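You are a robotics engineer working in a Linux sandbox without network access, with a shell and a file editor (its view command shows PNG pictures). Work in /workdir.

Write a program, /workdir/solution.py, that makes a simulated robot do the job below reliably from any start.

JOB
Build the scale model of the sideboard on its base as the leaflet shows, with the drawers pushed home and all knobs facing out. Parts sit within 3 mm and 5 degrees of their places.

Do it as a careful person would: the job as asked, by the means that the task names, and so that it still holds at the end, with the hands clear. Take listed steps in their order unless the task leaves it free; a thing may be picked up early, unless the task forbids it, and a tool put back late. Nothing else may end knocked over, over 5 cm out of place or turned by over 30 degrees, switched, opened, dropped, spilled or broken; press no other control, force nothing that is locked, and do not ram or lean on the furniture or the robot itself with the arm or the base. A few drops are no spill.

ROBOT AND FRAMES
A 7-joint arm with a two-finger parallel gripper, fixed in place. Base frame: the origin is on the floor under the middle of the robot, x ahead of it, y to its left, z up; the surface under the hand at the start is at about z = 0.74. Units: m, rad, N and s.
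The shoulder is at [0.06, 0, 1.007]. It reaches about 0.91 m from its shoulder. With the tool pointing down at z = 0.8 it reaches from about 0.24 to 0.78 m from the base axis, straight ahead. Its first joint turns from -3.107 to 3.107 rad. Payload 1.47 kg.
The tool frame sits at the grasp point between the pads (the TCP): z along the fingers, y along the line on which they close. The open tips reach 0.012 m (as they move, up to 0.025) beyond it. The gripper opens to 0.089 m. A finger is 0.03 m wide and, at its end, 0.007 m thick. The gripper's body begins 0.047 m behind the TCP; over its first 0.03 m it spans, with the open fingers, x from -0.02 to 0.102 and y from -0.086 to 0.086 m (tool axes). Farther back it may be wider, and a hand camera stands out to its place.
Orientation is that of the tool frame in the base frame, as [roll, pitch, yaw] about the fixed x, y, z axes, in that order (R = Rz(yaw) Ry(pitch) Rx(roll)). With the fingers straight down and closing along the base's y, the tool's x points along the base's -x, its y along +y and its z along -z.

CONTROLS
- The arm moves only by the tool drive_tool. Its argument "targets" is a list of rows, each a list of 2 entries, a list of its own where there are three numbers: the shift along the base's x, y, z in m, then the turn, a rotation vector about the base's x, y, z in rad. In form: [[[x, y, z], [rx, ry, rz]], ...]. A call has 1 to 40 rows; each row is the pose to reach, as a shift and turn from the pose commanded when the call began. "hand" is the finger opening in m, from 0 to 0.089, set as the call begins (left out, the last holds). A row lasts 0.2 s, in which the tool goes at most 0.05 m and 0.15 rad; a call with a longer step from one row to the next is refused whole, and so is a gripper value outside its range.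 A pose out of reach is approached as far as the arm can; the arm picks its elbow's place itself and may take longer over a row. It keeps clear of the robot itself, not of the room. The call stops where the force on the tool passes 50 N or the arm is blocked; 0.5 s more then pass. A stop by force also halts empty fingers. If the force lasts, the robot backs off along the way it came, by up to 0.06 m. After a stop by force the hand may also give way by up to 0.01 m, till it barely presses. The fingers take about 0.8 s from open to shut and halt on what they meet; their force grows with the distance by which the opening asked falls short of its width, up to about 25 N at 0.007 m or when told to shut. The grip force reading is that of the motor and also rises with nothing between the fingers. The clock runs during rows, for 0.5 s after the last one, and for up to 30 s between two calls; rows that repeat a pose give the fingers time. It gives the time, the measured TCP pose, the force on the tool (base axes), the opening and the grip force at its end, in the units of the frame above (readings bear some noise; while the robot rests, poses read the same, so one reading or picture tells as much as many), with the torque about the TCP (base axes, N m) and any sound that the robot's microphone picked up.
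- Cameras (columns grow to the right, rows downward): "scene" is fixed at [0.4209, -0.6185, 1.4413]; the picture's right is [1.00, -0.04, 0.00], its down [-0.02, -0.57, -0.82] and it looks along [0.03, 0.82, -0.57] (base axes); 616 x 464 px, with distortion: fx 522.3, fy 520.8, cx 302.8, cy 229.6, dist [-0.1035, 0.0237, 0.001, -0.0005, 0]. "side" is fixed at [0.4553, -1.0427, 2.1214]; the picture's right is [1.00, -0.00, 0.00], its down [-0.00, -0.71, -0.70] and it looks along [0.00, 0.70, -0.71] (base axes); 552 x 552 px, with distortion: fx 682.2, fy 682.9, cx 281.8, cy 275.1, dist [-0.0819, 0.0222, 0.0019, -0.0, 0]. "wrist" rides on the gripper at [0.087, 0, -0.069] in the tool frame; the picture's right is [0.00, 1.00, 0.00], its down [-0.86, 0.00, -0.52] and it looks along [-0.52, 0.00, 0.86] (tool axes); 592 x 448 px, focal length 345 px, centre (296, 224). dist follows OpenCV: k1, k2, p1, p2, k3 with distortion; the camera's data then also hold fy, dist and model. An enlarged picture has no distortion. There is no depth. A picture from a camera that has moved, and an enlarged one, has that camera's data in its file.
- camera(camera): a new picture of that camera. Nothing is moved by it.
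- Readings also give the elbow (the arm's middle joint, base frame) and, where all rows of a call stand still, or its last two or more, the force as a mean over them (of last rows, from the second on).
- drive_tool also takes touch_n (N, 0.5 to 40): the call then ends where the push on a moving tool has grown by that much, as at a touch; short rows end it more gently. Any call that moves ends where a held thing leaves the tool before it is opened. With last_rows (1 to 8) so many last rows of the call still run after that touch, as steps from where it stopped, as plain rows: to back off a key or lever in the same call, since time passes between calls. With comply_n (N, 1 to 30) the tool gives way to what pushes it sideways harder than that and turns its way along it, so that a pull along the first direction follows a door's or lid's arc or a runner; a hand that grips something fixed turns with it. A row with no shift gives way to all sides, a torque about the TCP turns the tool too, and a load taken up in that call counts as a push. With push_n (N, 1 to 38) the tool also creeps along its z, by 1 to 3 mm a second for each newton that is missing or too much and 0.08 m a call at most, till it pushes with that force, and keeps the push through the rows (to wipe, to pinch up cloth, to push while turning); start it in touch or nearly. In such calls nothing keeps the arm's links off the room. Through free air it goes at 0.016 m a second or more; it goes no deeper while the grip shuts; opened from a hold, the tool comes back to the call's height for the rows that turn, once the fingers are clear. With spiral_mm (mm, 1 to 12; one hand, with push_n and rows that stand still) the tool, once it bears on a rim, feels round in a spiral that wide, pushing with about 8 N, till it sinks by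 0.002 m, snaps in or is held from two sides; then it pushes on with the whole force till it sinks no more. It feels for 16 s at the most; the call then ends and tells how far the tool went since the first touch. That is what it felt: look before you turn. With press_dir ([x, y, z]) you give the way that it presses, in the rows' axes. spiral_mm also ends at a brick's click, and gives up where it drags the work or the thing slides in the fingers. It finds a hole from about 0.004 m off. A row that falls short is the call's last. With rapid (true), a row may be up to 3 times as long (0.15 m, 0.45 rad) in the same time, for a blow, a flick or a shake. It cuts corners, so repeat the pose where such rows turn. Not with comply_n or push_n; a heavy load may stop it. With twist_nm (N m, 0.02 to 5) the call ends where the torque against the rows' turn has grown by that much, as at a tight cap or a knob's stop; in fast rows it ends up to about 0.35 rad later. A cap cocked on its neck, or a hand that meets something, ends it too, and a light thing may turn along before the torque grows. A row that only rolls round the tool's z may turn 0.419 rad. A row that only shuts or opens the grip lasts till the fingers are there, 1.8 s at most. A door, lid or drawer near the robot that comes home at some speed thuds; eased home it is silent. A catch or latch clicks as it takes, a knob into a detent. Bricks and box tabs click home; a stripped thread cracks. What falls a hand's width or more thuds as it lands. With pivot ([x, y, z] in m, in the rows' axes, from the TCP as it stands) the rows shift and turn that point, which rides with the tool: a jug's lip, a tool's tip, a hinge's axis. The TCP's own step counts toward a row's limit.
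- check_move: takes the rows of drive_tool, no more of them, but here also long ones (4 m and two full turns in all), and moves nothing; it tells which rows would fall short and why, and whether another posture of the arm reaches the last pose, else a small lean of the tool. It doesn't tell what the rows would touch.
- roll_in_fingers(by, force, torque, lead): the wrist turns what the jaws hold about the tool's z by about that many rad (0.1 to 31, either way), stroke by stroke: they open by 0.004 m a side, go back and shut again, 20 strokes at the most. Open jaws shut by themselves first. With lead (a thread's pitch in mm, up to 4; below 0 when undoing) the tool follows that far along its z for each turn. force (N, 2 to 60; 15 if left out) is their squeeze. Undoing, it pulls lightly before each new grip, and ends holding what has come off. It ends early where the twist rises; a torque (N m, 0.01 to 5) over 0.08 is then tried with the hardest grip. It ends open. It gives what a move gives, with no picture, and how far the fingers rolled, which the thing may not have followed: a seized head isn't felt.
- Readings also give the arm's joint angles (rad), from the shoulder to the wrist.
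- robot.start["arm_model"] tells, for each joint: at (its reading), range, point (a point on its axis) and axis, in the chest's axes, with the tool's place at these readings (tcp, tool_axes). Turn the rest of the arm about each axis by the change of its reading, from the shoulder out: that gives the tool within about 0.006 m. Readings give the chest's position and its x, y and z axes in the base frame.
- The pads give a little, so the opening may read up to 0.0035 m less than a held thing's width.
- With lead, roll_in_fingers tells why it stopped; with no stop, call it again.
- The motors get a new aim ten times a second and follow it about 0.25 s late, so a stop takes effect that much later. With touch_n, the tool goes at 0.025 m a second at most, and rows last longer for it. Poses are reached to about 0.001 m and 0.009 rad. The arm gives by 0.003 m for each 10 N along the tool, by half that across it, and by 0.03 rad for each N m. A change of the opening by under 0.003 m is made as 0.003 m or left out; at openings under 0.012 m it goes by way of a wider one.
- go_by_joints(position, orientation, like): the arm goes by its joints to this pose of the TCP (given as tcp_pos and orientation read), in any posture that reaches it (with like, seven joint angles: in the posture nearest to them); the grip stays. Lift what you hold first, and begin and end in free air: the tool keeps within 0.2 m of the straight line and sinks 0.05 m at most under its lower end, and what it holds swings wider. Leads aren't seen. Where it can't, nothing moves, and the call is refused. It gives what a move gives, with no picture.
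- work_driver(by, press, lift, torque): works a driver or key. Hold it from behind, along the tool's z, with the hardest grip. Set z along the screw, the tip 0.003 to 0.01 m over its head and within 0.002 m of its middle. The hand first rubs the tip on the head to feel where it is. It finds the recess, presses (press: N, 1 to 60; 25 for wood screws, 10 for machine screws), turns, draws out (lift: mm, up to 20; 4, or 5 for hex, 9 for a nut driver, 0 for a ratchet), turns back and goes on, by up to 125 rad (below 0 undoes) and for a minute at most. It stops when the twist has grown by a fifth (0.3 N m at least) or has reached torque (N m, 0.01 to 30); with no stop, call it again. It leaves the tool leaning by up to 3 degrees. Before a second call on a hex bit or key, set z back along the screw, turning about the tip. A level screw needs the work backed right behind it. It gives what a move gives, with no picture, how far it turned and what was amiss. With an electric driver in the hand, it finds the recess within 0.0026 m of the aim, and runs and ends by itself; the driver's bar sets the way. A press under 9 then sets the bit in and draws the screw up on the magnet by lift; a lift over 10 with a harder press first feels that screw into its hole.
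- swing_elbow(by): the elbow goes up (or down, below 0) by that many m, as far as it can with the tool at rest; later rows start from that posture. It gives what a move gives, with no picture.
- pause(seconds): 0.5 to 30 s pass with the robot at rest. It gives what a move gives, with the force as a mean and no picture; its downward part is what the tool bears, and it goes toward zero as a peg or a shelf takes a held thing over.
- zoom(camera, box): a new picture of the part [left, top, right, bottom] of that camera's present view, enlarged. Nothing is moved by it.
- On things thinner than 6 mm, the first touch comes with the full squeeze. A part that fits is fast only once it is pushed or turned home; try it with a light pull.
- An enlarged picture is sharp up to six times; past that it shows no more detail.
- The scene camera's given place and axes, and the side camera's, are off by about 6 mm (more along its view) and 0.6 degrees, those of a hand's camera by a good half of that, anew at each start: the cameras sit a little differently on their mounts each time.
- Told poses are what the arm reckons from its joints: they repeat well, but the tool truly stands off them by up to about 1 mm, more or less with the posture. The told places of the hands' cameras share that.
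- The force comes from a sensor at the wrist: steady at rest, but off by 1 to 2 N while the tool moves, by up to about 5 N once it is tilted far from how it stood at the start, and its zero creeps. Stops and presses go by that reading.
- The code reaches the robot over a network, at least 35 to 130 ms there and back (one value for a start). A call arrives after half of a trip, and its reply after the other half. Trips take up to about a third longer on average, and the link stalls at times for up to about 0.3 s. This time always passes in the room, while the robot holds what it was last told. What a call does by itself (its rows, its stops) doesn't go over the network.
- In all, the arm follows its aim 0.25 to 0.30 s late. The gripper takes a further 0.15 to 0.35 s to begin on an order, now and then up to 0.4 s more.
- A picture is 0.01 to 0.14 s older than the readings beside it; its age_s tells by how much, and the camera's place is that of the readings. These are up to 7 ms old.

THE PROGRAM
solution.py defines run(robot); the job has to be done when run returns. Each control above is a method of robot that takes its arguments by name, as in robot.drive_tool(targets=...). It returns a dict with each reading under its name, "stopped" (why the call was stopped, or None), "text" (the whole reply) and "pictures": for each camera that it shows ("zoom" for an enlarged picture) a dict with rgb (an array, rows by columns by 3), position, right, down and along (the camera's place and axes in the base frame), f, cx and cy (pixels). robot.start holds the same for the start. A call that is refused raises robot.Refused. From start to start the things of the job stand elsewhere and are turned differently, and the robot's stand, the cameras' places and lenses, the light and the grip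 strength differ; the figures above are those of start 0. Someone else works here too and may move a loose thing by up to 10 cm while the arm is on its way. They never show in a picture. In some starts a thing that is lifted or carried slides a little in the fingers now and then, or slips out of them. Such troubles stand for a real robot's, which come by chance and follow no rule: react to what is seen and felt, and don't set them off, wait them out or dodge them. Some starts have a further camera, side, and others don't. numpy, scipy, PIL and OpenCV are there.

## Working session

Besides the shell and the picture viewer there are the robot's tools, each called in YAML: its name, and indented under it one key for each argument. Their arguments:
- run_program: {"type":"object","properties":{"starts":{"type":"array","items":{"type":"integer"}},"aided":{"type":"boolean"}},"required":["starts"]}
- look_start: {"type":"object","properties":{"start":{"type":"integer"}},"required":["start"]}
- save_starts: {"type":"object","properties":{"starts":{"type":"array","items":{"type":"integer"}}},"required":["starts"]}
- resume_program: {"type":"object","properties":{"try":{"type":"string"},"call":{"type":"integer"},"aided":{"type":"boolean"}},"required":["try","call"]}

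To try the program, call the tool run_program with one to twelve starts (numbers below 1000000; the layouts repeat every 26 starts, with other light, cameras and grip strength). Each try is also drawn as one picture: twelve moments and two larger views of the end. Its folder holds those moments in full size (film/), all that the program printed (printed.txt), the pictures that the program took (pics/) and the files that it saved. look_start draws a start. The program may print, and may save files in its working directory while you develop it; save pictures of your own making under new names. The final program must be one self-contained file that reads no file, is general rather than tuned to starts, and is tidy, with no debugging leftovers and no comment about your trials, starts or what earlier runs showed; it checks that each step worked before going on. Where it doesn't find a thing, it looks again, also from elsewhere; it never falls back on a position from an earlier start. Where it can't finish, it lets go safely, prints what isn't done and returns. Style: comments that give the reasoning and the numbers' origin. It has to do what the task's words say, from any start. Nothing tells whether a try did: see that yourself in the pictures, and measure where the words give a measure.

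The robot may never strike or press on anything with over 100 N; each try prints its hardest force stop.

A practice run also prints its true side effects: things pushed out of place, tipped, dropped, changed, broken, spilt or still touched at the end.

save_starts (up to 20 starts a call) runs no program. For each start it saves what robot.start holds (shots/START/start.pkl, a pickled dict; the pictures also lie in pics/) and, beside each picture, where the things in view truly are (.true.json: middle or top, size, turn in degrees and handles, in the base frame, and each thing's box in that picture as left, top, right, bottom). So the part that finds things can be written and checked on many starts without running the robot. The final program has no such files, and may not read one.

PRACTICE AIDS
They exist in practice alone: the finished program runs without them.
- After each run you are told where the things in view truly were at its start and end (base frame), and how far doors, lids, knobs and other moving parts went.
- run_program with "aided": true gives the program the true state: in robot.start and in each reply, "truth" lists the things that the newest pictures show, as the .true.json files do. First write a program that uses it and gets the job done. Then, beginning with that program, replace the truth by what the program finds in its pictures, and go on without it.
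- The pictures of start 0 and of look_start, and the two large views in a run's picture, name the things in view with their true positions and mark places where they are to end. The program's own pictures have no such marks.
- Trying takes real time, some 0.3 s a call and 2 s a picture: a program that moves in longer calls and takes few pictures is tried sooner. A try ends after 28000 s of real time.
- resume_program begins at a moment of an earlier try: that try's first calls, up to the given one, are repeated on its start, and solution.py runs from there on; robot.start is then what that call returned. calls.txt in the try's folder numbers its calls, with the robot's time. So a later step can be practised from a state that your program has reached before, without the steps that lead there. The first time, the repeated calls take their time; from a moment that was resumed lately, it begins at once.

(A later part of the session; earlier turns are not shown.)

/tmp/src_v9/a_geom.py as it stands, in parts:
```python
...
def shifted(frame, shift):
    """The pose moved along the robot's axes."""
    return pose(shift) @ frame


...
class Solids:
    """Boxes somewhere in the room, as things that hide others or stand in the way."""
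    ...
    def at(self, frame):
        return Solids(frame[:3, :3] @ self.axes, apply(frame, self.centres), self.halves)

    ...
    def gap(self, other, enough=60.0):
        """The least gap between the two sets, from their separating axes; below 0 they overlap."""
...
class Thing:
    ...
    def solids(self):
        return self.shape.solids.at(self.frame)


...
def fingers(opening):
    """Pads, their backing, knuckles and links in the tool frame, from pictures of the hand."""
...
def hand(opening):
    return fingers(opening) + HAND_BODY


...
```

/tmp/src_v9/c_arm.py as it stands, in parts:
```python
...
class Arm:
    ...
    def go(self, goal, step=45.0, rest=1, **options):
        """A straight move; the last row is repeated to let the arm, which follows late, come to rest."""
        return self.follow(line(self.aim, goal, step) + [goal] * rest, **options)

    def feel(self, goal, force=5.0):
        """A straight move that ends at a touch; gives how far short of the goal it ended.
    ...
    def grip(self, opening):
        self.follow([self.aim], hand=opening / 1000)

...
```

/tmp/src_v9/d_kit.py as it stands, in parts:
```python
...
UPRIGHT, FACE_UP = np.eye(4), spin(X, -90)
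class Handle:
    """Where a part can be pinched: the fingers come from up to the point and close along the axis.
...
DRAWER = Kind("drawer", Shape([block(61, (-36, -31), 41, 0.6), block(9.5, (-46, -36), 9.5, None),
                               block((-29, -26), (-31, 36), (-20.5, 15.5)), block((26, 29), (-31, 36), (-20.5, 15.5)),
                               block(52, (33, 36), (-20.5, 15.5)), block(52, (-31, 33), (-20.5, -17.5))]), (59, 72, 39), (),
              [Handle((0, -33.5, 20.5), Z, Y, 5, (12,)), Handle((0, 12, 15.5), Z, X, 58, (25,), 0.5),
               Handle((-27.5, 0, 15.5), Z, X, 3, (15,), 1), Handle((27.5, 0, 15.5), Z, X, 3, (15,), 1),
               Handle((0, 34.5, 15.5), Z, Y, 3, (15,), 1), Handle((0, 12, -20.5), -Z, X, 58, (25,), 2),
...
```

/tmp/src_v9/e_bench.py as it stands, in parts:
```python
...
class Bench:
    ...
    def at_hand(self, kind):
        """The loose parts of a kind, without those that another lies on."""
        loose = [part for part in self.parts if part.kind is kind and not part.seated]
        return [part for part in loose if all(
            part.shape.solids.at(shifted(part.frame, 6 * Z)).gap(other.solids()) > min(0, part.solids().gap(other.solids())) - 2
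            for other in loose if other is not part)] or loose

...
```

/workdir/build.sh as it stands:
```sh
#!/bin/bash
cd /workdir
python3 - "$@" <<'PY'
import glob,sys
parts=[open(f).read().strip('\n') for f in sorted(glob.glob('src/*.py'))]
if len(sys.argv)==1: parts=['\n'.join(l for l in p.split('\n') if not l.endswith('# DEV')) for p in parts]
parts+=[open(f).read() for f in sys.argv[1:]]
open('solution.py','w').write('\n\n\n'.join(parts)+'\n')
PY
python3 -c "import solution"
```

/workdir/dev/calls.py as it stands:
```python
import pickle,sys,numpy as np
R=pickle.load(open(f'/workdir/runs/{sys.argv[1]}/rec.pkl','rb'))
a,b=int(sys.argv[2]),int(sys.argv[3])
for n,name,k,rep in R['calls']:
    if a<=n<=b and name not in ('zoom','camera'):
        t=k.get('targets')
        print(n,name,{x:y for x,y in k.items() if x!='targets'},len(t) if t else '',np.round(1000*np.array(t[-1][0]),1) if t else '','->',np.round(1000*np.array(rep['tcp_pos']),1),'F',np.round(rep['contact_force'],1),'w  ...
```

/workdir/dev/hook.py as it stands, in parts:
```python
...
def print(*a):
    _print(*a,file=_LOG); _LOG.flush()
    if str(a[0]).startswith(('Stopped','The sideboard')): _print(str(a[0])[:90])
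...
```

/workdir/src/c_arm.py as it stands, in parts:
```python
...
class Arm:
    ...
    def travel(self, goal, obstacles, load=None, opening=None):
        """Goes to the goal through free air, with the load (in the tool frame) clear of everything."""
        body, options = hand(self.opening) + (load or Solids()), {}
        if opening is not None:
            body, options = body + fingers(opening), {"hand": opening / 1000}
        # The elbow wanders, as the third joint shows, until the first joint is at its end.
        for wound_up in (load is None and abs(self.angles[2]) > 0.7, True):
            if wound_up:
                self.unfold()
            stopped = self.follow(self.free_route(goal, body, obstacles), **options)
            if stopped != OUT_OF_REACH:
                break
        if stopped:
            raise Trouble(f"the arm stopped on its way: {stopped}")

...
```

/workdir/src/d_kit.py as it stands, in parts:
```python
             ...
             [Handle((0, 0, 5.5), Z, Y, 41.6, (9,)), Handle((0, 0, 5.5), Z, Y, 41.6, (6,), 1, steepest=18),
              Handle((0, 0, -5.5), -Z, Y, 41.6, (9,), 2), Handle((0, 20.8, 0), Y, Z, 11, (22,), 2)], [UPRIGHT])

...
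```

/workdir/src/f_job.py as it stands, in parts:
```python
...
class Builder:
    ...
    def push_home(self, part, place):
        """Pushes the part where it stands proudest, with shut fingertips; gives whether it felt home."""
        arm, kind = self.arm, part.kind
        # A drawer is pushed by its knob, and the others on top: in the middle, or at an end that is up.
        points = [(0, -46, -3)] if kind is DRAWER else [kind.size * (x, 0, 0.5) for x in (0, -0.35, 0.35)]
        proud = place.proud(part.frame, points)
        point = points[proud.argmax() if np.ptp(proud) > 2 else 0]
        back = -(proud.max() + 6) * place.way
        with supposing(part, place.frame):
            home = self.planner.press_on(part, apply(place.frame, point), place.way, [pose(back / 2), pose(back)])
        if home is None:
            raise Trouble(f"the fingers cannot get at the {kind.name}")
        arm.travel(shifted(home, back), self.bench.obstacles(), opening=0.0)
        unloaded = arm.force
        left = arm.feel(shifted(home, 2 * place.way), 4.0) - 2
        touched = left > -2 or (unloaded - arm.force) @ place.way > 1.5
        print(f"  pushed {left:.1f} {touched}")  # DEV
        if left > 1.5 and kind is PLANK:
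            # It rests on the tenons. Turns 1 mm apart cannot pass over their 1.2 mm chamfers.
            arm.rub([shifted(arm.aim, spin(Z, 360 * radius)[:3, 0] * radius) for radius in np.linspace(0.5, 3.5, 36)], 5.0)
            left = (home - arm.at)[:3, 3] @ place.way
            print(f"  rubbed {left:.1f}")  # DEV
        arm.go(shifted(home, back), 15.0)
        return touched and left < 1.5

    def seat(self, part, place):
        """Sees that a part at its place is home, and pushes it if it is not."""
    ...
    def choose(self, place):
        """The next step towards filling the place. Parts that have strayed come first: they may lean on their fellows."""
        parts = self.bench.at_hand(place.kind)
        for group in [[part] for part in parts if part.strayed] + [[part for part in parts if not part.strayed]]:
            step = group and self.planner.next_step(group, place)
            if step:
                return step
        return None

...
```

View /workdir/runs/048_start167/film.png

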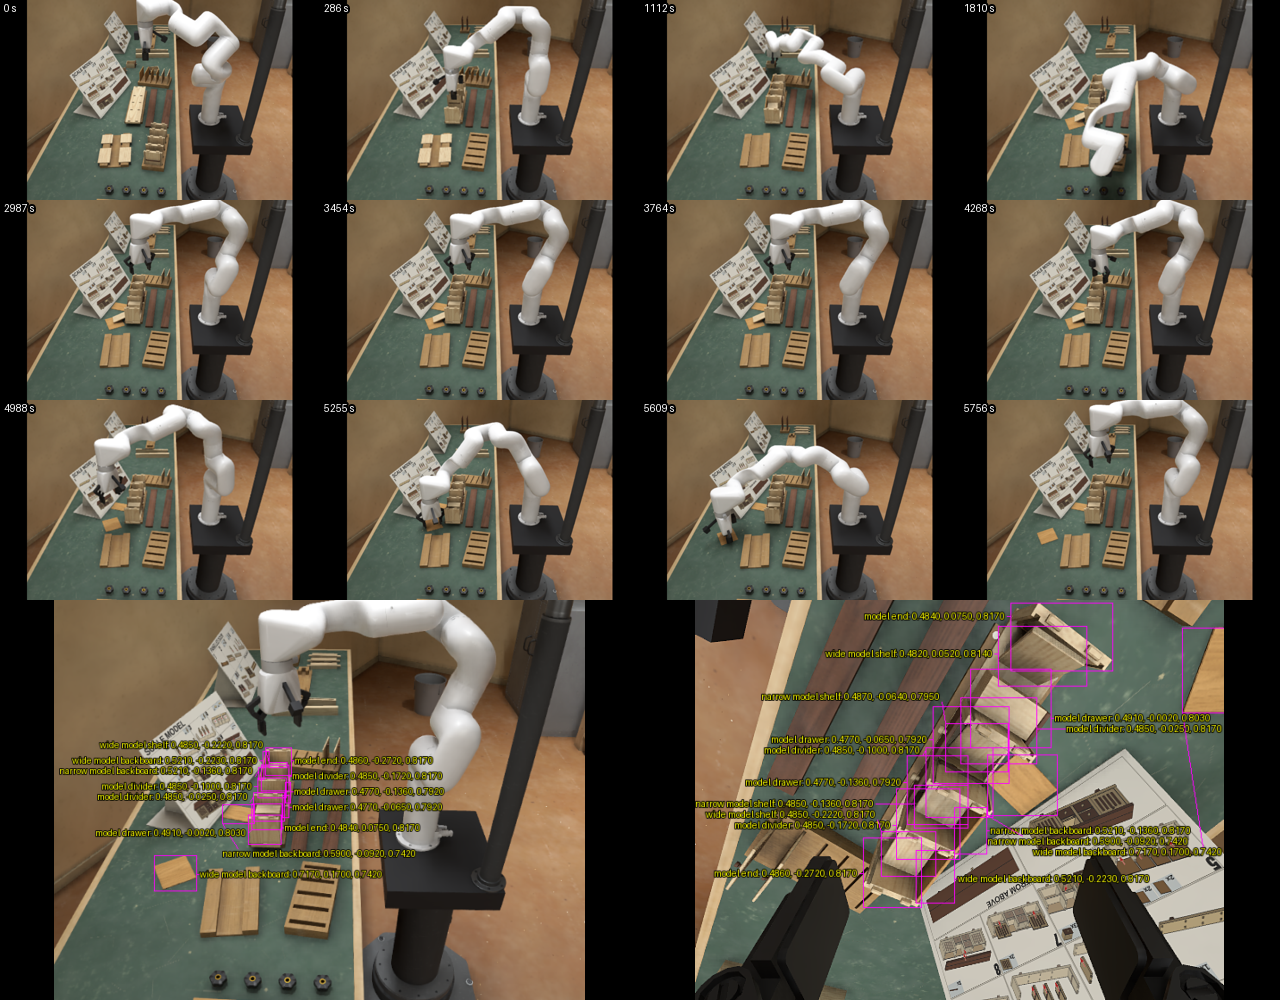

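```bash
cd /workdir && dev/py dev/calls.py 048_start167 410 436 | cut -c1-220; dev/py -m dev.rec 048_start167 191 192 194 197 198 200
```

```text
412 drive_tool {} 2 [1.1 0.2 0.2] -> [371.7 -62.7 827.3] F [-0.2  0.2 -0.2] w 4.9 g 25.5 
413 drive_tool {'touch_n': 2.5} 6 [ 6.5 -0.  -0. ] -> [378.7 -62.4 827.8] F [ 0.   0.4 -0.5] w 4.9 g 25.5 
414 drive_tool {'touch_n': 5.0} 22 [57.5 -0.  -0. ] -> [436.  -62.1 827.8] F [ 0.2  0.4 -0.4] w 4.9 g 25.5 
415 drive_tool {'hand': np.float64(0.012)} 1 [0. 0. 0.] -> [436.  -62.2 827.8] F [-0.2  0.3  0.2] w 11.9 g 0.1 
416 drive_tool {} 3 [ 0.1 -0.  18. ] -> [436.  -63.3 845.7] F [0.  0.2 0. ] w 11.9 g 0.0 
417 drive_tool {'hand': 0.0} 5 [-31.9  -1.2 -32.4] -> [403.6 -64.3 813.4] F [0.1 0.  0.1] w 0.0 g 21.7 
418 drive_tool {'touch_n': 4.0} 13 [20. -0. -0.] -> [417.4 -63.8 813.5] F [-1.2  0.1  0.2] w 0.0 g 22.3 stopped in row 10: the force on the tool changed b
419 drive_tool {} 2 [-13.2   0.    0. ] -> [404.2 -64.  812.7] F [ 0.6  0.4 -0.3] w 0.0 g 21.7 
420 drive_tool {'hand': 0.05} 2 [ 0.  0. 30.] -> [403.8 -64.1 843.5] F [ 0.4  0.1 -0.1] w 50.0 g 0.1 
424 drive_tool {'hand': 0.0} 5 [  6.6   0.  -30.1] -> [410.9 -63.7 813.3] F [-0.1  0.1 -0.2] w 0.0 g 19.7 
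425 drive_tool {'touch_n': 4.0} 11 [13.5 -0.  -0. ] -> [417.4 -63.7 813.3] F [-1.1  0.1  0.5] w 0.0 g 19.4 stopped in row 8: the force on the tool changed by
426 drive_tool {} 2 [-6.7  0.   0. ] -> [411.6 -63.9 813.2] F [0.1 0.5 0.1] w 0.0 g 19.7 
427 drive_tool {'hand': 0.05} 2 [ 0.  0. 30.] -> [410.4 -63.9 842.8] F [-0.3  0.   0. ] w 50.0 g 0.1 
431 drive_tool {'hand': 0.0} 3 [  0.2  -0.  -29.8] -> [403.8 -63.9 813.7] F [-16.7  -0.4  10.8] w 0.0 g 21.0 
432 drive_tool {'touch_n': 4.0} 10 [13.4 -0.  -0. ] -> [403.4 -63.7 813.8] F [-3.6 -0.2  4.4] w 0.0 g 20.8 stopped in row 3: the force on the tool changed by
433 drive_tool {} 2 [ 7.4 -0.  -0. ] -> [404.3 -63.6 814.4] F [-18.    1.2  14. ] w 0.0 g 21.4 
434 drive_tool {'hand': 0.05} 2 [ 0.  0. 30.] -> [411.1 -64.1 843.3] F [-1.4 -0.1 -0.5] w 49.7 g 0.2 
```

View /workdir/v/a.png

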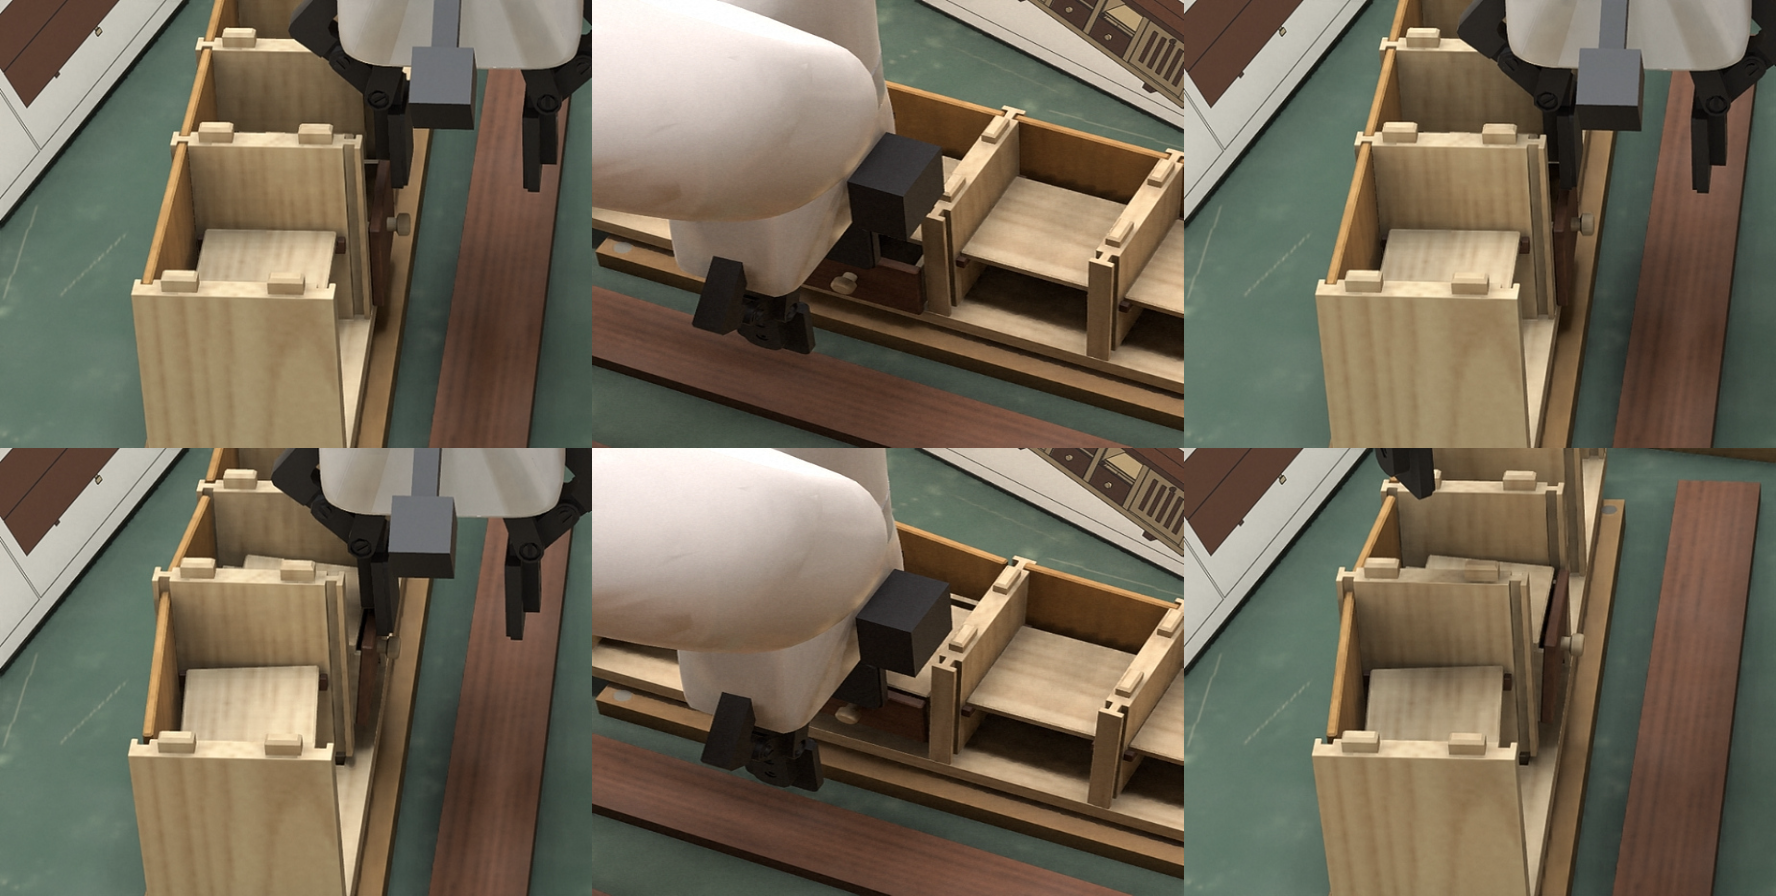

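```bash
cd /workdir && awk '/^fill call 686/,/^fill call 903/' runs/048_start165/log.txt | grep -v look_round | cut -c1-200 | head -60; cat dev/mkresume.py; cat dev/resume.py; cat dev/cfg.py
```

```text
fill call 686 t=1173 cpu=268: ===== top plank lens (4.7 0.5 -1.2 | 0.2 -0.0 -0.1)
    #585 come_over locate PLANK pics [315, 316] score 0.78 shown 76 d=(1.7 -0.1 -0.2 | -0.0 0.1 0.1)
    #586 come_over locate PLANK pics [315, 316] score 0.91 shown 74 d=(1.3 -0.2 -1.5 | -0.2 0.3 0.1)
pick call 691 t=1185 cpu=269: top plank at (303.2 223.5 747.1 | 0.0 0.5 -43.9) tilt 0 cost 0.40 w 42 d 9 tool [ 43. 330. 769. -87.  -8.  -0.]
put call 695 t=1192 cpu=269: (0.0 21.0 95.5 | -0.0 -0.0 -0.0) w=41.4 q=[ 0.3 -0.1  0.5  2.7 -0.2  0.5  1.7]
    #590 look_in_hand refine PLANK pics [317, 318, 319] score 0.45 shown 147 d=(-0.9 0.8 -1.4 | -0.1 0.7 -0.3)
    #591 look_in_hand locate PLANK pics [317, 318, 319] score 0.97 shown 150 d=(-3.0 -0.2 -4.5 | 0.1 -0.8 0.1)
      call 700 t=1197 drive_tool stopped: stopped in row 4: the held thing left the tool; the commanded pose is now the measured one F=[1.6, 0.7, 0.3] w=30.0
Trying again: the part slipped out of the fingers.
find_again call 702 t=1198 cpu=270: top plank at (303.2 223.5 747.1 | 0.0 0.5 -43.9) spot [428. 358. 880.]
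unfold call 714 t=1214 cpu=270: q=[ 0.3  0.4  0.7  1.5 -0.3  1.3 -0.5]
    #592 recognise refine PLANK pics [327, 328, 329] score 0.02 shown 570 d=(0.1 0.0 -0.0 | 0.0 -0.4 -0.1)
  recognised [(0.02, 571, [303.0, 223.0, 747.0]), (0.88, 822, [424.0, 356.0, 873.0]), (0.88, 822, [424.0, 356.0, 873.0]), (0.88, 822, [424.0, 356.0, 873.0])]
  search_near pics [320, 321, 322, 323, 324, 325, 326, 327, 328, 329] True (424.4 356.0 872.7 | 13.5 -5.6 -44.7) cpu=310
    #593 review refine DRAWER pics [330, 331, 332] score 0.92 shown 135 d=(0.1 0.0 0.2 | -0.3 0.4 -0.3)
  review drawer 0.92 136
    #594 review refine DRAWER pics [330, 331, 332] score 0.94 shown 61 d=(0.1 0.1 -0.0 | -0.1 0.1 -0.1)
  review drawer 0.94 61
    #595 review refine DRAWER pics [330, 331, 332] score 0.99 shown 33 d=(0.1 0.2 0.2 | -0.3 -0.0 0.2)
  review drawer 0.99 33
    #596 review refine WIDE_BOARD pics [330, 331, 332] score 0.91 shown 11 d=(0.0 -0.2 0.1 | 0.2 0.0 0.0)
  review wide backboard 0.91 12
    #597 review refine WIDE_BOARD pics [330, 331, 332] score 0.97 shown 11 d=(-0.0 -0.1 0.0 | 0.1 -0.0 -0.0)
  review wide backboard 0.97 12
    #598 review refine NARROW_BOARD pics [330, 331, 332] score 0.96 shown 9 d=(0.0 -0.1 0.0 | 0.1 0.0 0.1)
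  review narrow backboard 0.96 10
    #599 review refine NARROW_BOARD pics [330, 331, 332] score 1.00 shown 9 d=(-0.0 -0.1 0.0 | 0.1 -0.0 -0.1)
  review narrow backboard 1.00 10
    #600 review refine DOOR pics [330, 331, 332] score 0.97 shown 412 d=(-0.2 0.4 -0.1 | 0.1 0.0 0.0)
  review door 0.97 412
    #601 review refine DOOR pics [330, 331, 332] score 0.95 shown 323 d=(0.5 0.5 -0.0 | 0.1 0.4 -0.0)
  review door 0.95 324
    #602 review refine WIDE_SHELF pics [330, 331, 332] score 0.89 shown 18 d=(0.2 0.8 -0.3 | 0.1 0.0 0.1)
  review wide shelf 0.89 19
    #603 review refine WIDE_SHELF pics [330, 331, 332] score 0.97 shown 13 d=(0.4 0.7 0.1 | 0.1 -0.2 0.2)
  review wide shelf 0.97 13
    #604 review refine NARROW_SHELF pics [330, 331, 332] score 0.00 shown 0 d=(0.0 0.0 0.0 | -0.0 -0.0 -0.0)
  review narrow shelf 0.00 0
    #605 review refine NARROW_SHELF pics [330, 331, 332] score 0.80 shown 40 d=(-0.1 0.8 0.1 | 0.1 -0.0 0.1)
  review narrow shelf 0.80 40
    #606 review refine DIVIDER pics [330, 331, 332] score 0.83 shown 231 d=(0.1 0.7 -0.2 | 0.2 0.2 0.3)
  review divider 0.83 231
    #607 review refine END pics [330, 331, 332] score 0.90 shown 223 d=(0.0 0.7 0.2 | 0.1 0.1 -0.2)
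  review end 0.90 223
    #608 review refine DIVIDER pics [330, 331, 332] score 0.91 shown 194 d=(-0.2 0.6 0.0 | 0.1 0.2 -0.0)
  review divider 0.91 194
    #609 review refine END pics [330, 331, 332] score 0.88 shown 142 d=(-0.1 -0.5 -0.1 | 0.2 -0.0 -0.2)
  review end 0.88 142
    #610 review refine DIVIDER pics [330, 331, 332] score 0.89 shown 211 d=(-0.1 0.7 0.1 | -0.0 -0.3 0.2)
  review divider 0.89 212
    #611 come_over locate PLANK pics [333, 334] score 0.95 shown 45 d=(-1.9 -0.0 -0.1 | 0.0 -0.2 -0.0)
drag call 728 t=1267 cpu=316: top plank by [-20. -23.  -0.] turn 0 tool [ 44. 392. 776.  91.  -0.  -0.]
      call 730 t=1270 drive_tool stopped: stopped in row 6: the force on the tool changed by as much as was asked; the commanded pose now lies on the row's line, as far along as the tool got F=[0.8, 0
    #612 come_over locate PLANK pics [335, 336] score 0.98 shown 88 d=(1.4 5.2 -0.2 | -0.1 0.1 -0.0)
    #613 come_over locate PLANK pics [337, 338] score 0.99 shown 88 d=(-1.8 0.2 -0.2 | 0.0 -0.2 -0.0)
pick call 742 t=1294 cpu=318: top plank at (328.0 251.7 745.8 | -0.1 -0.1 -45.0) tilt 0 cost 1.00 w 42 d 6 tool [ 43. 368. 769.  92.  -0.   0.]
put call 746 t=1300 cpu=318: (0.0 21.0 95.5 | -0.0 -0.0 -0.0) w=41.4 q=[ 0.6  0.   0.2  2.6 -0.   0.5 -1.6]
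    #617 look_in_hand refine PLANK pics [339, 340, 341] score 0.93 shown 143 d=(0.3 0.3 0.3 | 0.0 -0.2 0.0)
    #618 look_in_hand locate PLANK pics [339, 340, 341] score 0.94 shown 143 d=(0.3 0.3 0.4 | 0.0 -0.2 0.0)
    #622 look_in_hand refine PLANK pics [342, 343, 344] score 0.97 shown 136 d=(-0.0 -0.0 0.6 | 0.1 0.2 0.0)
# usage: mkresume RUN drop-index|sINDEX  -> dev/cfg.py with the state; prints the call to resume from
import sys,pickle,base64,zlib,numpy as np
run,k=sys.argv[1:3]
R=pickle.load(open(f'runs/{run}/rec.pkl','rb'))
if k[0]=='s':
    st=R['states'][int(k[1:])]; lost=None
    call=[int(l.split()[2]) for l in open(f'runs/{run}/log.txt') if l.startswith('fill call')][int(k[1:])]
else:
    d=pickle.load(open(f'runs/{run}/drops.pkl','rb'))[int(k)]; st=d['state']; lost=d['part']
    call=R['views'][d['views'][-1]]['call']
    if d.get('found') is not None: st['parts'][lost]=(st['parts'][lost][0],d['found'],False)
st['green']=st['green'].astype(np.float32)
blob=dict(state=st,lost=lost,lenses=R['lenses'],start={k:R['start'][k] for k in ('arm_model','chest axes','chest position')},first=R['states'][0]['parts'])
open('dev/state_blob.py','w').write('_BLOB=%r\n'%base64.b64encode(zlib.compress(pickle.dumps(blob))))
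print('resume',run,'call',call)
# ---- dev: goes on from a recorded state
import base64 as _b64, zlib as _zlib
def _run(robot):
    B=_pickle.loads(_zlib.decompress(_b64.b64decode(_BLOB))); st=B['state']; pics={}
    for n in ('wrist','scene','side')[:len(B['lenses'])]:
        rep=robot.camera(camera=n); pics[n]=rep['pictures'][n]
    robot.start={**robot.pause(seconds=0.5),**B['start'],'pictures':pics}
    arm=Arm(robot); bench=Bench(arm)
    for lens,o in zip(_LENSES,B['lenses']): lens.offset=o
    bench.green,bench.top=st['green'].astype(float),st['top']
    for n,f in st['fixtures']:
        g=globals()[n]
        if isinstance(g,Holder): bench.holders.append(Part(g,f))
        else: bench.fixtures.append(Thing(g,f))
    bench.base=bench.fixtures[0]
    for n,f,s in st['parts']:
        p=Part(globals()[n],f); p.seated=s; bench.parts.append(p)
    grid=apply(bench.base.frame,np.array(list(itertools.product(range(-700,700,10),range(-400,300,10),[TABLE-BASE_TOP]))))
    cov=solids_of([Thing(globals()[n].shape,f) for n,f,s in B['first'] if n in ('PLANK','DRAWER')]).grown(30.).contain(grid)&[bench.inside(p)>0 for p in grid]
    bench.green=grid[cov|(cKDTree(bench.green).query(grid[:,:2])[0]<3),:2]
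    if B["lost"] is not None:
        p=bench.parts.pop(B['lost']); p.strayed=True; bench.parts.insert(0,p)
    B_=Builder(arm,bench); first=min(k for k in range(len(STEPS)) if B_.unfilled(STEPS[k:k+1]))
    STEPS[:]=STEPS[first:first+globals().get('_NSTEPS',9)]
    try: B_.build(); print('The sideboard is built.')
    except (Trouble,robot.Refused) as t: print(f'Stopped: {t}')
    arm.rise(TABLE+300)
_SEED=1; _NSTEPS=2; _MODES=['flat']; _TIMES=dict(wide=2,narrow=1,door=1)
```

```bash
cd /workdir && awk '/^pick call 742/,/^set_down/' runs/048_start165/log.txt | grep -v look_round | cut -c1-200 | head -30; dev/py -m dev.rec 048_start165 321 324 328 340 341 420
```

```text
pick call 742 t=1294 cpu=318: top plank at (328.0 251.7 745.8 | -0.1 -0.1 -45.0) tilt 0 cost 1.00 w 42 d 6 tool [ 43. 368. 769.  92.  -0.   0.]
put call 746 t=1300 cpu=318: (0.0 21.0 95.5 | -0.0 -0.0 -0.0) w=41.4 q=[ 0.6  0.   0.2  2.6 -0.   0.5 -1.6]
    #617 look_in_hand refine PLANK pics [339, 340, 341] score 0.93 shown 143 d=(0.3 0.3 0.3 | 0.0 -0.2 0.0)
    #618 look_in_hand locate PLANK pics [339, 340, 341] score 0.94 shown 143 d=(0.3 0.3 0.4 | 0.0 -0.2 0.0)
    #622 look_in_hand refine PLANK pics [342, 343, 344] score 0.97 shown 136 d=(-0.0 -0.0 0.6 | 0.1 0.2 0.0)
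    #623 look_in_hand locate PLANK pics [342, 343, 344] score 0.96 shown 136 d=(-0.0 -0.0 0.7 | 0.1 0.2 0.0)
Trying again: the top plank has slid too far in the fingers.
set_down call 755 t=1307 cpu=320: 
```

View /workdir/v/a.png

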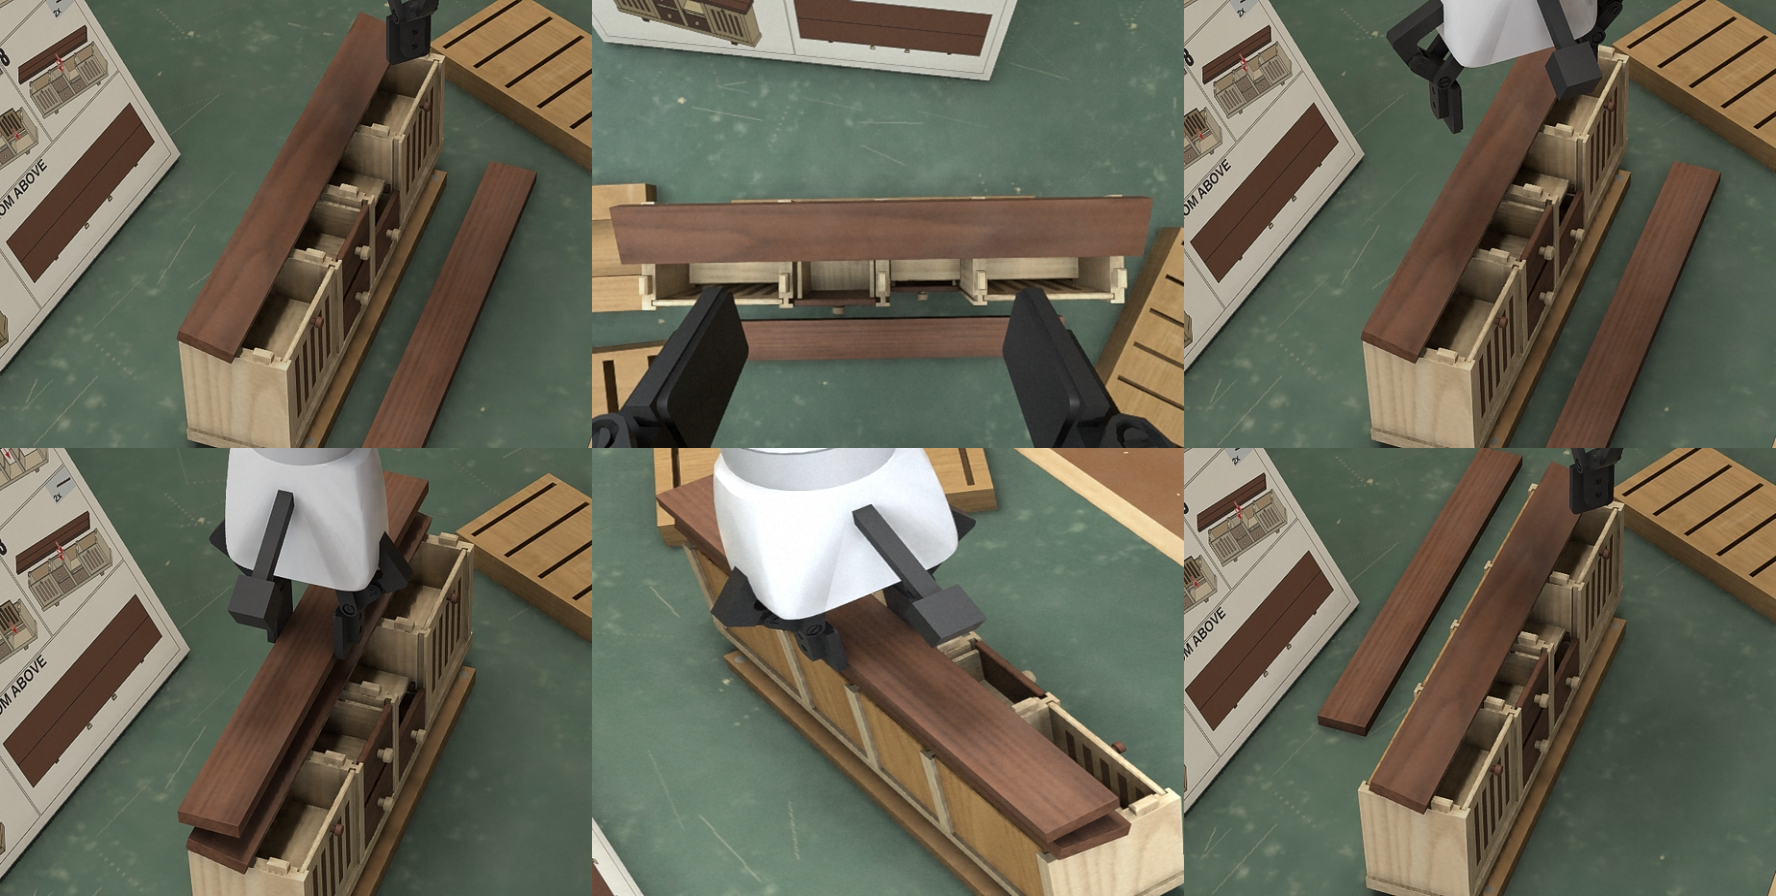

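```bash
cd /workdir && ./build.sh && cat dev/t_case.py && cat dev/cases.txt && dev/py -m dev.t_case 048_start165 2>&1 | tail -20
```

```text
# plan chain for the last state of recorded searches: RUN[:k]
from dev.t_plan2 import *
def load_case(run,k):
    R=pickle.load(open(f'runs/{run}/rec.pkl','rb')); d=drops(run)[k]; b=bench_from(d['state'],R); part=b.parts[d['part']]
    if d.get('found') is not None: part.frame=levelled(part.kind,d['found'])
    first=bench_from(R['states'][0],R)
    grid=apply(b.base.frame,np.array(list(itertools.product(range(-700, 700, 10), range(-400, 300, 10), [TABLE - BASE_TOP]))))
    cov=solids_of([p for p in first.parts if p.kind in (PLANK,DRAWER)]).grown(30.).contain(grid)&[b.inside(p)>0 for p in grid]
    b.green=grid[cov|(cKDTree(b.green).query(grid[:,:2])[0]<3),:2]
    return b,part,d.get('found') is not None
def go(a):
    run,k=a; b,part,ok=load_case(run,k)
    return f'{run}:{k} {part.kind.name} z{part.frame[2,3]:.0f} up {part.frame[2,:3].round(2)}: '+(chain(b,part) if ok else 'not found')
def cases(args):
    J=[]
    for a in args:
        run=a.split(':')[0]
        if ':' in a: J+=[(run,int(k)) for k in a.split(':')[1].split(',')]; continue
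        seen=[]
        for k,d in enumerate(drops(run)):
            f=d.get('found')
            if f is not None and all(distance(f,o)>5 for o in seen): seen.append(f); J.append((run,k))
    return J
if __name__=='__main__':
    with mp.Pool(2) as p:
        for o in p.imap(go,cases(sys.argv[1:]),1): print(o,flush=True)
030_start54:0 030_start55:4,6 030_start57:2 030_start58:0,3 030_start59:1,2 031_start35:4 031_start64:0 035_start114:0 038_start135:0,1,3 038_start136:0,2,7 038_start137:0,1,3 038_start138:3,5,11,13 038_start140:2,3,6
048_start165:0 end z769 up [ 1. -0.  0.]: place w80 d8 c3.5 30>60 0s
048_start165:1 drawer z761 up [-0.    0.01  1.  ]: place w5 d12 c0.9 18>18 0s
048_start165:2 drawer z761 up [-0.  0.  1.]: stage w72 d14 c4.2 45>45 1s | place w5 d12 c0.0 0>0 0s
048_start165:3 top plank z873 up [-0.    0.25  0.97]: NONE 1s
048_start165:4 top plank z873 up [0.   0.25 0.97]: NONE 1s
```

```bash
cd /workdir && sed -n 40,260p src/a_geom.py
```

```text
def spin(axis, degrees):
    return pose(turn=np.radians(degrees) * np.asarray(axis, float))


def inverse(frame):
    return np.linalg.inv(frame)


def apply(frame, points):
    return np.asarray(points, float) @ frame[:3, :3].T + frame[:3, 3]


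def shifted(frame, shift):
    """The pose moved along the robot's axes."""
    return pose(shift) @ frame


def turn_of(frame):
    return Rotation.from_matrix(frame[:3, :3]).as_rotvec()


def angle_between(first, second):
    return np.degrees(np.linalg.norm(turn_of(first @ inverse(second))))


def distance(first, second):
    return np.linalg.norm(first[:3, 3] - second[:3, 3])


def turned(frame, point, axis, degrees):
    """The pose turned about an axis through a point."""
    return pose(point) @ spin(axis, degrees) @ pose(-point) @ frame


def blend(start, goal, share):
    """The pose that lies a share of the way from start to goal."""
    return pose((start + share * (goal - start))[:3, 3], share * turn_of(goal @ inverse(start))) @ pose(turn=turn_of(start))


def line(start, goal, step):
    """Poses along a straight line, up to step apart and 8 degrees, a little under what a row may turn."""
    count = int(np.ceil(max(distance(goal, start) / step, angle_between(goal, start) / 8, 1)))
    return [blend(start, goal, k / count) for k in range(1, count + 1)]


def heading(vector):
    return np.degrees(np.arctan2(vector[1], vector[0]))


# ---------------------------------------------------------------------------- shapes

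def block(x, y, z, chamfer=0.2, upright_chamfer=None):
    """A box; each extent is a width about zero or a pair of limits.

    Edges that are not chamfered are rounded by about 0.2 mm. A chamfer of None marks a box
    that only stands in for a round thing and has no edges to look for.
    """
    limits = np.array([sorted(e) if np.ndim(e) else (-e / 2, e / 2) for e in (x, y, z)], float)
    return limits[:, 0], limits[:, 1], chamfer, chamfer if upright_chamfer is None else upright_chamfer


class Solids:
    """Boxes somewhere in the room, as things that hide others or stand in the way."""

    def __init__(self, axes=(), centres=(), halves=()):
        self.axes = np.reshape(axes, (-1, 3, 3))
        self.centres = np.reshape(centres, (-1, 3))
        self.halves = np.reshape(halves, (-1, 3))

    @classmethod
    def of(cls, blocks):
        low, high = (np.array([b[k] for b in blocks]) for k in (0, 1))
        return cls([np.eye(3)] * len(low), (low + high) / 2, (high - low) / 2)

    def __add__(self, other):
        return Solids(np.r_[self.axes, other.axes], np.r_[self.centres, other.centres],
                      np.r_[self.halves, other.halves])

    def at(self, frame):
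        return Solids(frame[:3, :3] @ self.axes, apply(frame, self.centres), self.halves)

    def grown(self, margin):
        return Solids(self.axes, self.centres, self.halves + margin)

    def corners(self):
        signs = np.array(list(itertools.product((-1, 1), repeat=3)))
        return self.centres[:, None] + np.einsum("mij,mkj->mki", self.axes, self.halves[:, None] * signs)

    def span(self, direction):
        """The least and the greatest coordinate along a direction."""
        along = self.corners() @ direction
        return along.min(), along.max()

    def local(self, points):
        """The points in the frame of each box, by box and point."""
        return (points[None] - self.centres[:, None]) @ self.axes

    def contain(self, points):
        return (np.abs(self.local(points)) <= self.halves[:, None]).all(2).any(0)

    def hide(self, points, eyes):
        """For each point, whether a box cuts the line from it to the eye."""
        start = self.local(points)
        way = self.local(np.atleast_2d(eyes)) - start
        way[np.abs(way) < 1e-9] = 1e-9
        first, second = ((s * self.halves[:, None] - start) / way for s in (-1, 1))
        enter, leave = np.minimum(first, second).max(2), np.maximum(first, second).min(2)
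        return ((enter < leave) & (leave > 0) & (enter < 1)).any(0)

    def gap(self, other, enough=60.0):
        """The least gap between the two sets, from their separating axes; below 0 they overlap."""
        between = other.centres[None] - self.centres[:, None]
        radii = np.linalg.norm(self.halves, axis=1)[:, None] + np.linalg.norm(other.halves, axis=1)
        i, j = np.nonzero(np.linalg.norm(between, axis=2) - radii < enough)
        if not len(i):
            return enough
        mine, theirs = self.axes[i].transpose(0, 2, 1), other.axes[j].transpose(0, 2, 1)
        crossed = np.cross(mine[:, :, None], theirs[:, None]).reshape(-1, 9, 3)
        length = np.linalg.norm(crossed, axis=2, keepdims=True)
        crossed = np.where(length > 1e-3, crossed / np.maximum(length, 1e-3), mine[:, :1])
        axes = np.concatenate([mine, theirs, crossed], axis=1)
        apart = (np.abs(axes @ between[i, j, :, None]) - np.abs(axes @ self.axes[i]) @ self.halves[i, :, None]
                 - np.abs(axes @ other.axes[j]) @ other.halves[j, :, None])
        return min(enough, apart.max(1).min())


class Shape:
    """A rigid thing made of boxes, with points spread along its outer edges.

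    Holes are sunk into it and marks are painted on it; both only add edges.
    """

    def __init__(self, blocks, holes=(), marks=(), spacing=3.0):
        self.solids = Solids.of(blocks)
        filled, hollow = Solids.of([*blocks, *marks]), Solids.of(holes)
        quadrants = np.array(list(itertools.product((-1, 1), repeat=2)))
        found = {}
        for low, high, *chamfers in [*blocks, *holes, *marks]:
            for axis in range(3 if chamfers[0] is not None else 0):
                across = np.delete(np.eye(3), axis, axis=0)
                length, chamfer = high[axis] - low[axis], chamfers[axis == 2]
                count = max(2, round(length / spacing))
                for quadrant in quadrants if length > 0.5 else ():
                    points = np.tile(np.where(quadrant @ across > 0, high, low), (count, 1))
                    points[:, axis] = low[axis] + chamfer + (length - 2 * chamfer) * (np.arange(count) + 0.5) / count
                    # An outer edge has wood in just one of the four quadrants round it.
                    probes = points + 0.1 * (quadrants @ across)[:, None]
                    wood = np.array([filled.contain(p) & ~hollow.contain(p) for p in probes])
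                    for k in np.flatnonzero(wood.sum(0) == 1):
                        normals = -quadrants[wood[:, k].argmax()][:, None] * across
                        found[tuple(points[k].round(1))] = (points[k], np.eye(3)[axis], normals, chamfer, length)
        self.points, self.tangents, self.normals, self.chamfers, lengths = map(np.array, zip(*found.values()))
        # Short edges fix what long ones leave free, so they must not be outvoted.
        self.weights = np.minimum(1.0, np.sqrt(12.0 / lengths))

    @classmethod
    def joined(cls, members):
        """Several shapes, each with its pose, to be fitted as one."""
        whole = cls.__new__(cls)
        whole.solids = sum((shape.solids.at(frame) for shape, frame in members), Solids())
        whole.points = np.concatenate([apply(frame, shape.points) for shape, frame in members])
        whole.tangents = np.concatenate([shape.tangents @ frame[:3, :3].T for shape, frame in members])
        whole.normals = np.concatenate([shape.normals @ frame[:3, :3].T for shape, frame in members])
        whole.chamfers = np.concatenate([shape.chamfers for shape, _ in members])
        whole.weights = np.concatenate([shape.weights for shape, _ in members])
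        return whole


class Thing:
    """A shape at a pose in the robot's frame."""

    def __init__(self, shape, frame, kind=None):
        self.shape, self.frame, self.kind = shape, frame, kind

    def solids(self):
        return self.shape.solids.at(self.frame)


def solids_of(things):
    return sum((thing.solids() for thing in things), Solids())


# ---------------------------------------------------------------------------- the hand

WIDEST = 89.0
# The camera's nominal mount in the tool frame: columns are its right, down and along.
MOUNT = pose((86.7, 0, -69.3), (0, -np.arcsin(0.517), 0)) @ spin(Z, 90)


def tip_reach(opening):
    """How far the tips lie beyond the TCP: the fingers swing on 55 mm links (fitted by touch)."""
    return np.sqrt(55.0 ** 2 - (opening / 2 - 10) ** 2) - 30.0


def fingers(opening):
    """Pads, their backing, knuckles and links in the tool frame, from pictures of the hand."""
    tip, blocks = tip_reach(opening), []
    for side in (-1, 1):
        for width, thickness, near, far in ((30, 7, 0, 38), (17, 13, 7, 50), (26, 20, 36, 55), (24, 36, 46, 60),
                                            (24, min(50, 86.5 - opening / 2), 58, 110)):
            blocks.append(block(width, (side * opening / 2, side * (opening / 2 + thickness)), (tip - far, tip - near)))
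    return Solids.of(blocks)


# Palm, gripper with wrist, and the camera on its bracket.
HAND_BODY = Solids.of([block(46, 100, (-85, -47)), block((-60, 45), 100, (-290, -85)), block((45, 112), 50, (-140, -47))])


def hand(opening):
    return fingers(opening) + HAND_BODY


def touching(tool, way, solids):
    """The tool, moved along the way to where its shut fingers, coming from afar, first touch the solids."""
    tool, tips = shifted(tool, -150 * way), fingers(0.0)
    for _ in range(80):
        gap = tips.at(tool).gap(solids)
        if gap < 0.02:
            break
        tool = shifted(tool, gap * way)
    return tool
```

```bash
cd /workdir && cat > /tmp/e.py <<'EOF'
from dev.ed import *
sub(C, '''        body, options = hand(self.opening) + (load or Solids()), {}
        if opening is not None:
            body, options = body + fingers(opening), {"hand": opening / 1000}
''', '''        # The fingers may take 1.5 s to move, which is longer than a short way lasts.
        if opening is not None and opening < self.opening and fingers(self.opening).at(goal).gap(obstacles) < 10:
            self.grip(opening)
        body, options = hand(self.opening) + (load or Solids()), {}
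        if opening is not None:
            body, options = body + fingers(opening), {"hand": opening / 1000}
''')
sub(F, '''        touched = left > -2 or (unloaded - arm.force) @ place.way > 1.5
        print(f"  pushed {left:.1f} {touched}")  # DEV
''', '''        touched = left > -2 or (unloaded - arm.force) @ place.way > 1.5
        print(f"  pushed {left:.1f} {touched}")  # DEV
        for aside in (1.5, -1.5, 3, -3) if kind is DRAWER else ():
            if 1.5 < left < 8:
                # Its body has 2 mm of play, so its front can catch on a wall's edge. The tips take it aside.
                goal = shifted(home, aside * place.frame[:3, 0])
                arm.go(shifted(arm.aim, 1.2 * place.way))
                arm.go(shifted(goal, (1.2 - left) * place.way), 0.7)
                left = arm.feel(shifted(goal, 2 * place.way), 4.0) - 2
                print(f"  aside {aside} {left:.1f}")  # DEV
''')
sub(D, '''              Handle((0, 0, -5.5), -Z, Y, 41.6, (9,), 2), Handle((0, 20.8, 0), Y, Z, 11, (22,), 2)], [UPRIGHT])''',
'''              Handle((0, 0, -5.5), -Z, Y, 41.6, (9,), 2), Handle((0, 20.8, 0), Y, Z, 11, (22,), 2),
              # Fallen onto the model, it is taken beside the middle divider.
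              Handle((24, 0, 5.5), Z, Y, 41.6, (9, 6), 2, (0, -10, 10), steepest=18)], [UPRIGHT])''')
sub(F, '''        parts = self.bench.at_hand(place.kind)
        for group''', '''        way_in = sum((place.kind.body.solids.at(shifted(place.frame, -share * place.stroke * place.way)) for share in (0, 1)), Solids())
        in_the_way = [part for part in self.bench.parts if not part.seated and part.solids().gap(way_in) < -2]
        parts = [part for part in self.bench.at_hand(place.kind) if in_the_way in ([], [part])]
        for group''')
EOF
PYTHONPATH=. python3 /tmp/e.py && ./build.sh && dev/py -m dev.t_case 048_start165:3,4; cat dev/t_plan2.py; cat dev/drop.py; grep -c "^fill call" runs/048_start167/log.txt;  grep "^fill call" runs/048_start167/log.txt | sed -n 13,16p | cut -c1-60
```

```text
048_start165:3 top plank z873 up [-0.    0.25  0.97]: place w42 d9 c2.0 14>0 0s
048_start165:4 top plank z873 up [0.   0.25 0.97]: place w42 d9 c2.0 14>0 0s
from dev.state import *
from dev.dropview import drops
import multiprocessing as mp
def chain(b,part):
    pl=Planner(b.arm.joints,b); out=[]
    place=next(q for q in (p.at(b.base.frame) for st in STEPS for p in st if p.kind is part.kind) if not any(o.seated and distance(o.frame,q.frame)<3 for o in b.parts))
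    for it in range(8):
        t=time.process_time(); s=pl.next_step([part],place); dt=time.process_time()-t
        if s is None: out.append(f'NONE {dt:.0f}s'); break
        if isinstance(s,Drag): out.append(f'drag {distance(s.end,part.frame):.0f}/{angle_between(s.end,part.frame):.0f} {dt:.0f}s'); part.frame=s.end; part.frame=toppled(part); continue
        lean=lambda f:np.degrees(np.arccos(min(1,-(f@s.grasp.tool)[2,2])))
        txt='SCOOP%.0f '%angle_between(s.raising.frame,part.frame) if s.raising else ''
        txt+=f'w{s.grasp.width:.0f} d{s.grasp.depth:.0f} c{s.grasp.cost:.1f} {lean(s.raising.frame if s.raising else part.frame):.0f}>{lean(s.goal):.0f} {dt:.0f}s'
        if s.place is place: out.append('place '+txt); break
        out.append(('stage ' if abs(s.goal[2,2])>0.9 else 'ledge ' if s.place.holder and s.place.slack>9 else 'turned ' if s.place.holder else 'lying ')+txt); part.frame=s.goal
    return ' | '.join(out)
def setup(job):
    (run,k),res=job
    R=pickle.load(open(f'runs/{run}/rec.pkl','rb')); D=drops(run); d=D[k]; b=bench_from(d['state'],R); part=b.parts[d['part']]
    if res is not None:
        first=bench_from(D[0]['state'],R)
        for p,q in zip(b.parts,first.parts): p.frame=q.frame
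        part.frame=res[2]
        for place in [p for st in STEPS for p in st]:
            if place.kind is part.kind: break
            p=next(p for p in b.parts if p.kind is place.kind and not p.seated); p.frame,p.seated=place.at(b.base.frame).frame,True
    return b,part
def one(job):
    (run,k),res=job; b,part=setup(job)
    return f"{run[-2:]}.{k} {part.kind.name} tilt {np.degrees(np.arccos(abs(part.frame[2,2]))):.0f}: "+chain(b,part)
def jobs(): return pickle.load(open('dev/found.pkl','rb'))+[(('017_start10',3),None)]
if __name__=='__main__':
    with mp.Pool(2) as p:
        for o in p.imap(one,jobs(),1):
            if 'c0.0' not in o or '|' in o: print(o)
# ---- dev: opens the fingers at a random row of a carry, to exercise the recovery
_RNG=[None]; _DROPPED=set(); _put=Builder.put; _fill3=Builder.fill
def _put2(self,place,goal):
    arm,part=self.arm,self.part
    if _RNG[0] is None: _RNG[0]=np.random.default_rng(int(abs(self.bench.base.frame[0,3]))+_SEED)
    rng=_RNG[0]
    if id(part) not in _DROPPED and _sys._getframe(1).f_code.co_name=='carry_out':
        _DROPPED.add(id(part))
        if rng.uniform()<_ODDS.get(part.kind.name.split()[-1],0):
            tool=shifted(goal@inverse(self.held),place.lift-(place.stroke+25)*place.way)
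            path=arm.free_route(tool,hand(arm.opening)+part.shape.solids.at(self.held),self.bench.obstacles(part))
            k=int(rng.integers(0,min(len(path)-2,_ROWS)))
            if k: arm.follow(path[:k])
            print('DROP',part.kind.name,k,len(path))
            arm.follow(path[k:k+2],hand=min(89,arm.opening+14)/1000)
            raise Trouble('dropped')
    _put(self,place,goal)
Builder.put=_put2
def _fill4(self,place):
    _fill3(self,place)
    if place.kind.name.split()[-1]==_LAST and not any(p.kind.name.split()[-1]==_LAST and not p.seated for p in self.bench.parts): raise _R[0].Refused('enough')
Builder.fill=_fill4
30
fill call 359 t=583 cpu=81: ===== narrow backboard lens (-0.
fill call 388 t=627 cpu=84: ===== drawer lens (-0.7 0.5 -3.3
fill call 608 t=1074 cpu=374: ===== drawer lens (-0.7 0.5 -3
fill call 709 t=1304 cpu=464: ===== drawer lens (-0.7 0.5 -3
```

```bash
cd /workdir && dev/py dev/mkresume.py 048_start167 s13 && echo "_NSTEPS=1" > dev/cfg.py && ./build.sh dev/hook.py dev/state_blob.py dev/resume.py dev/cfg.py
```

```text
resume 048_start167 call 388
```

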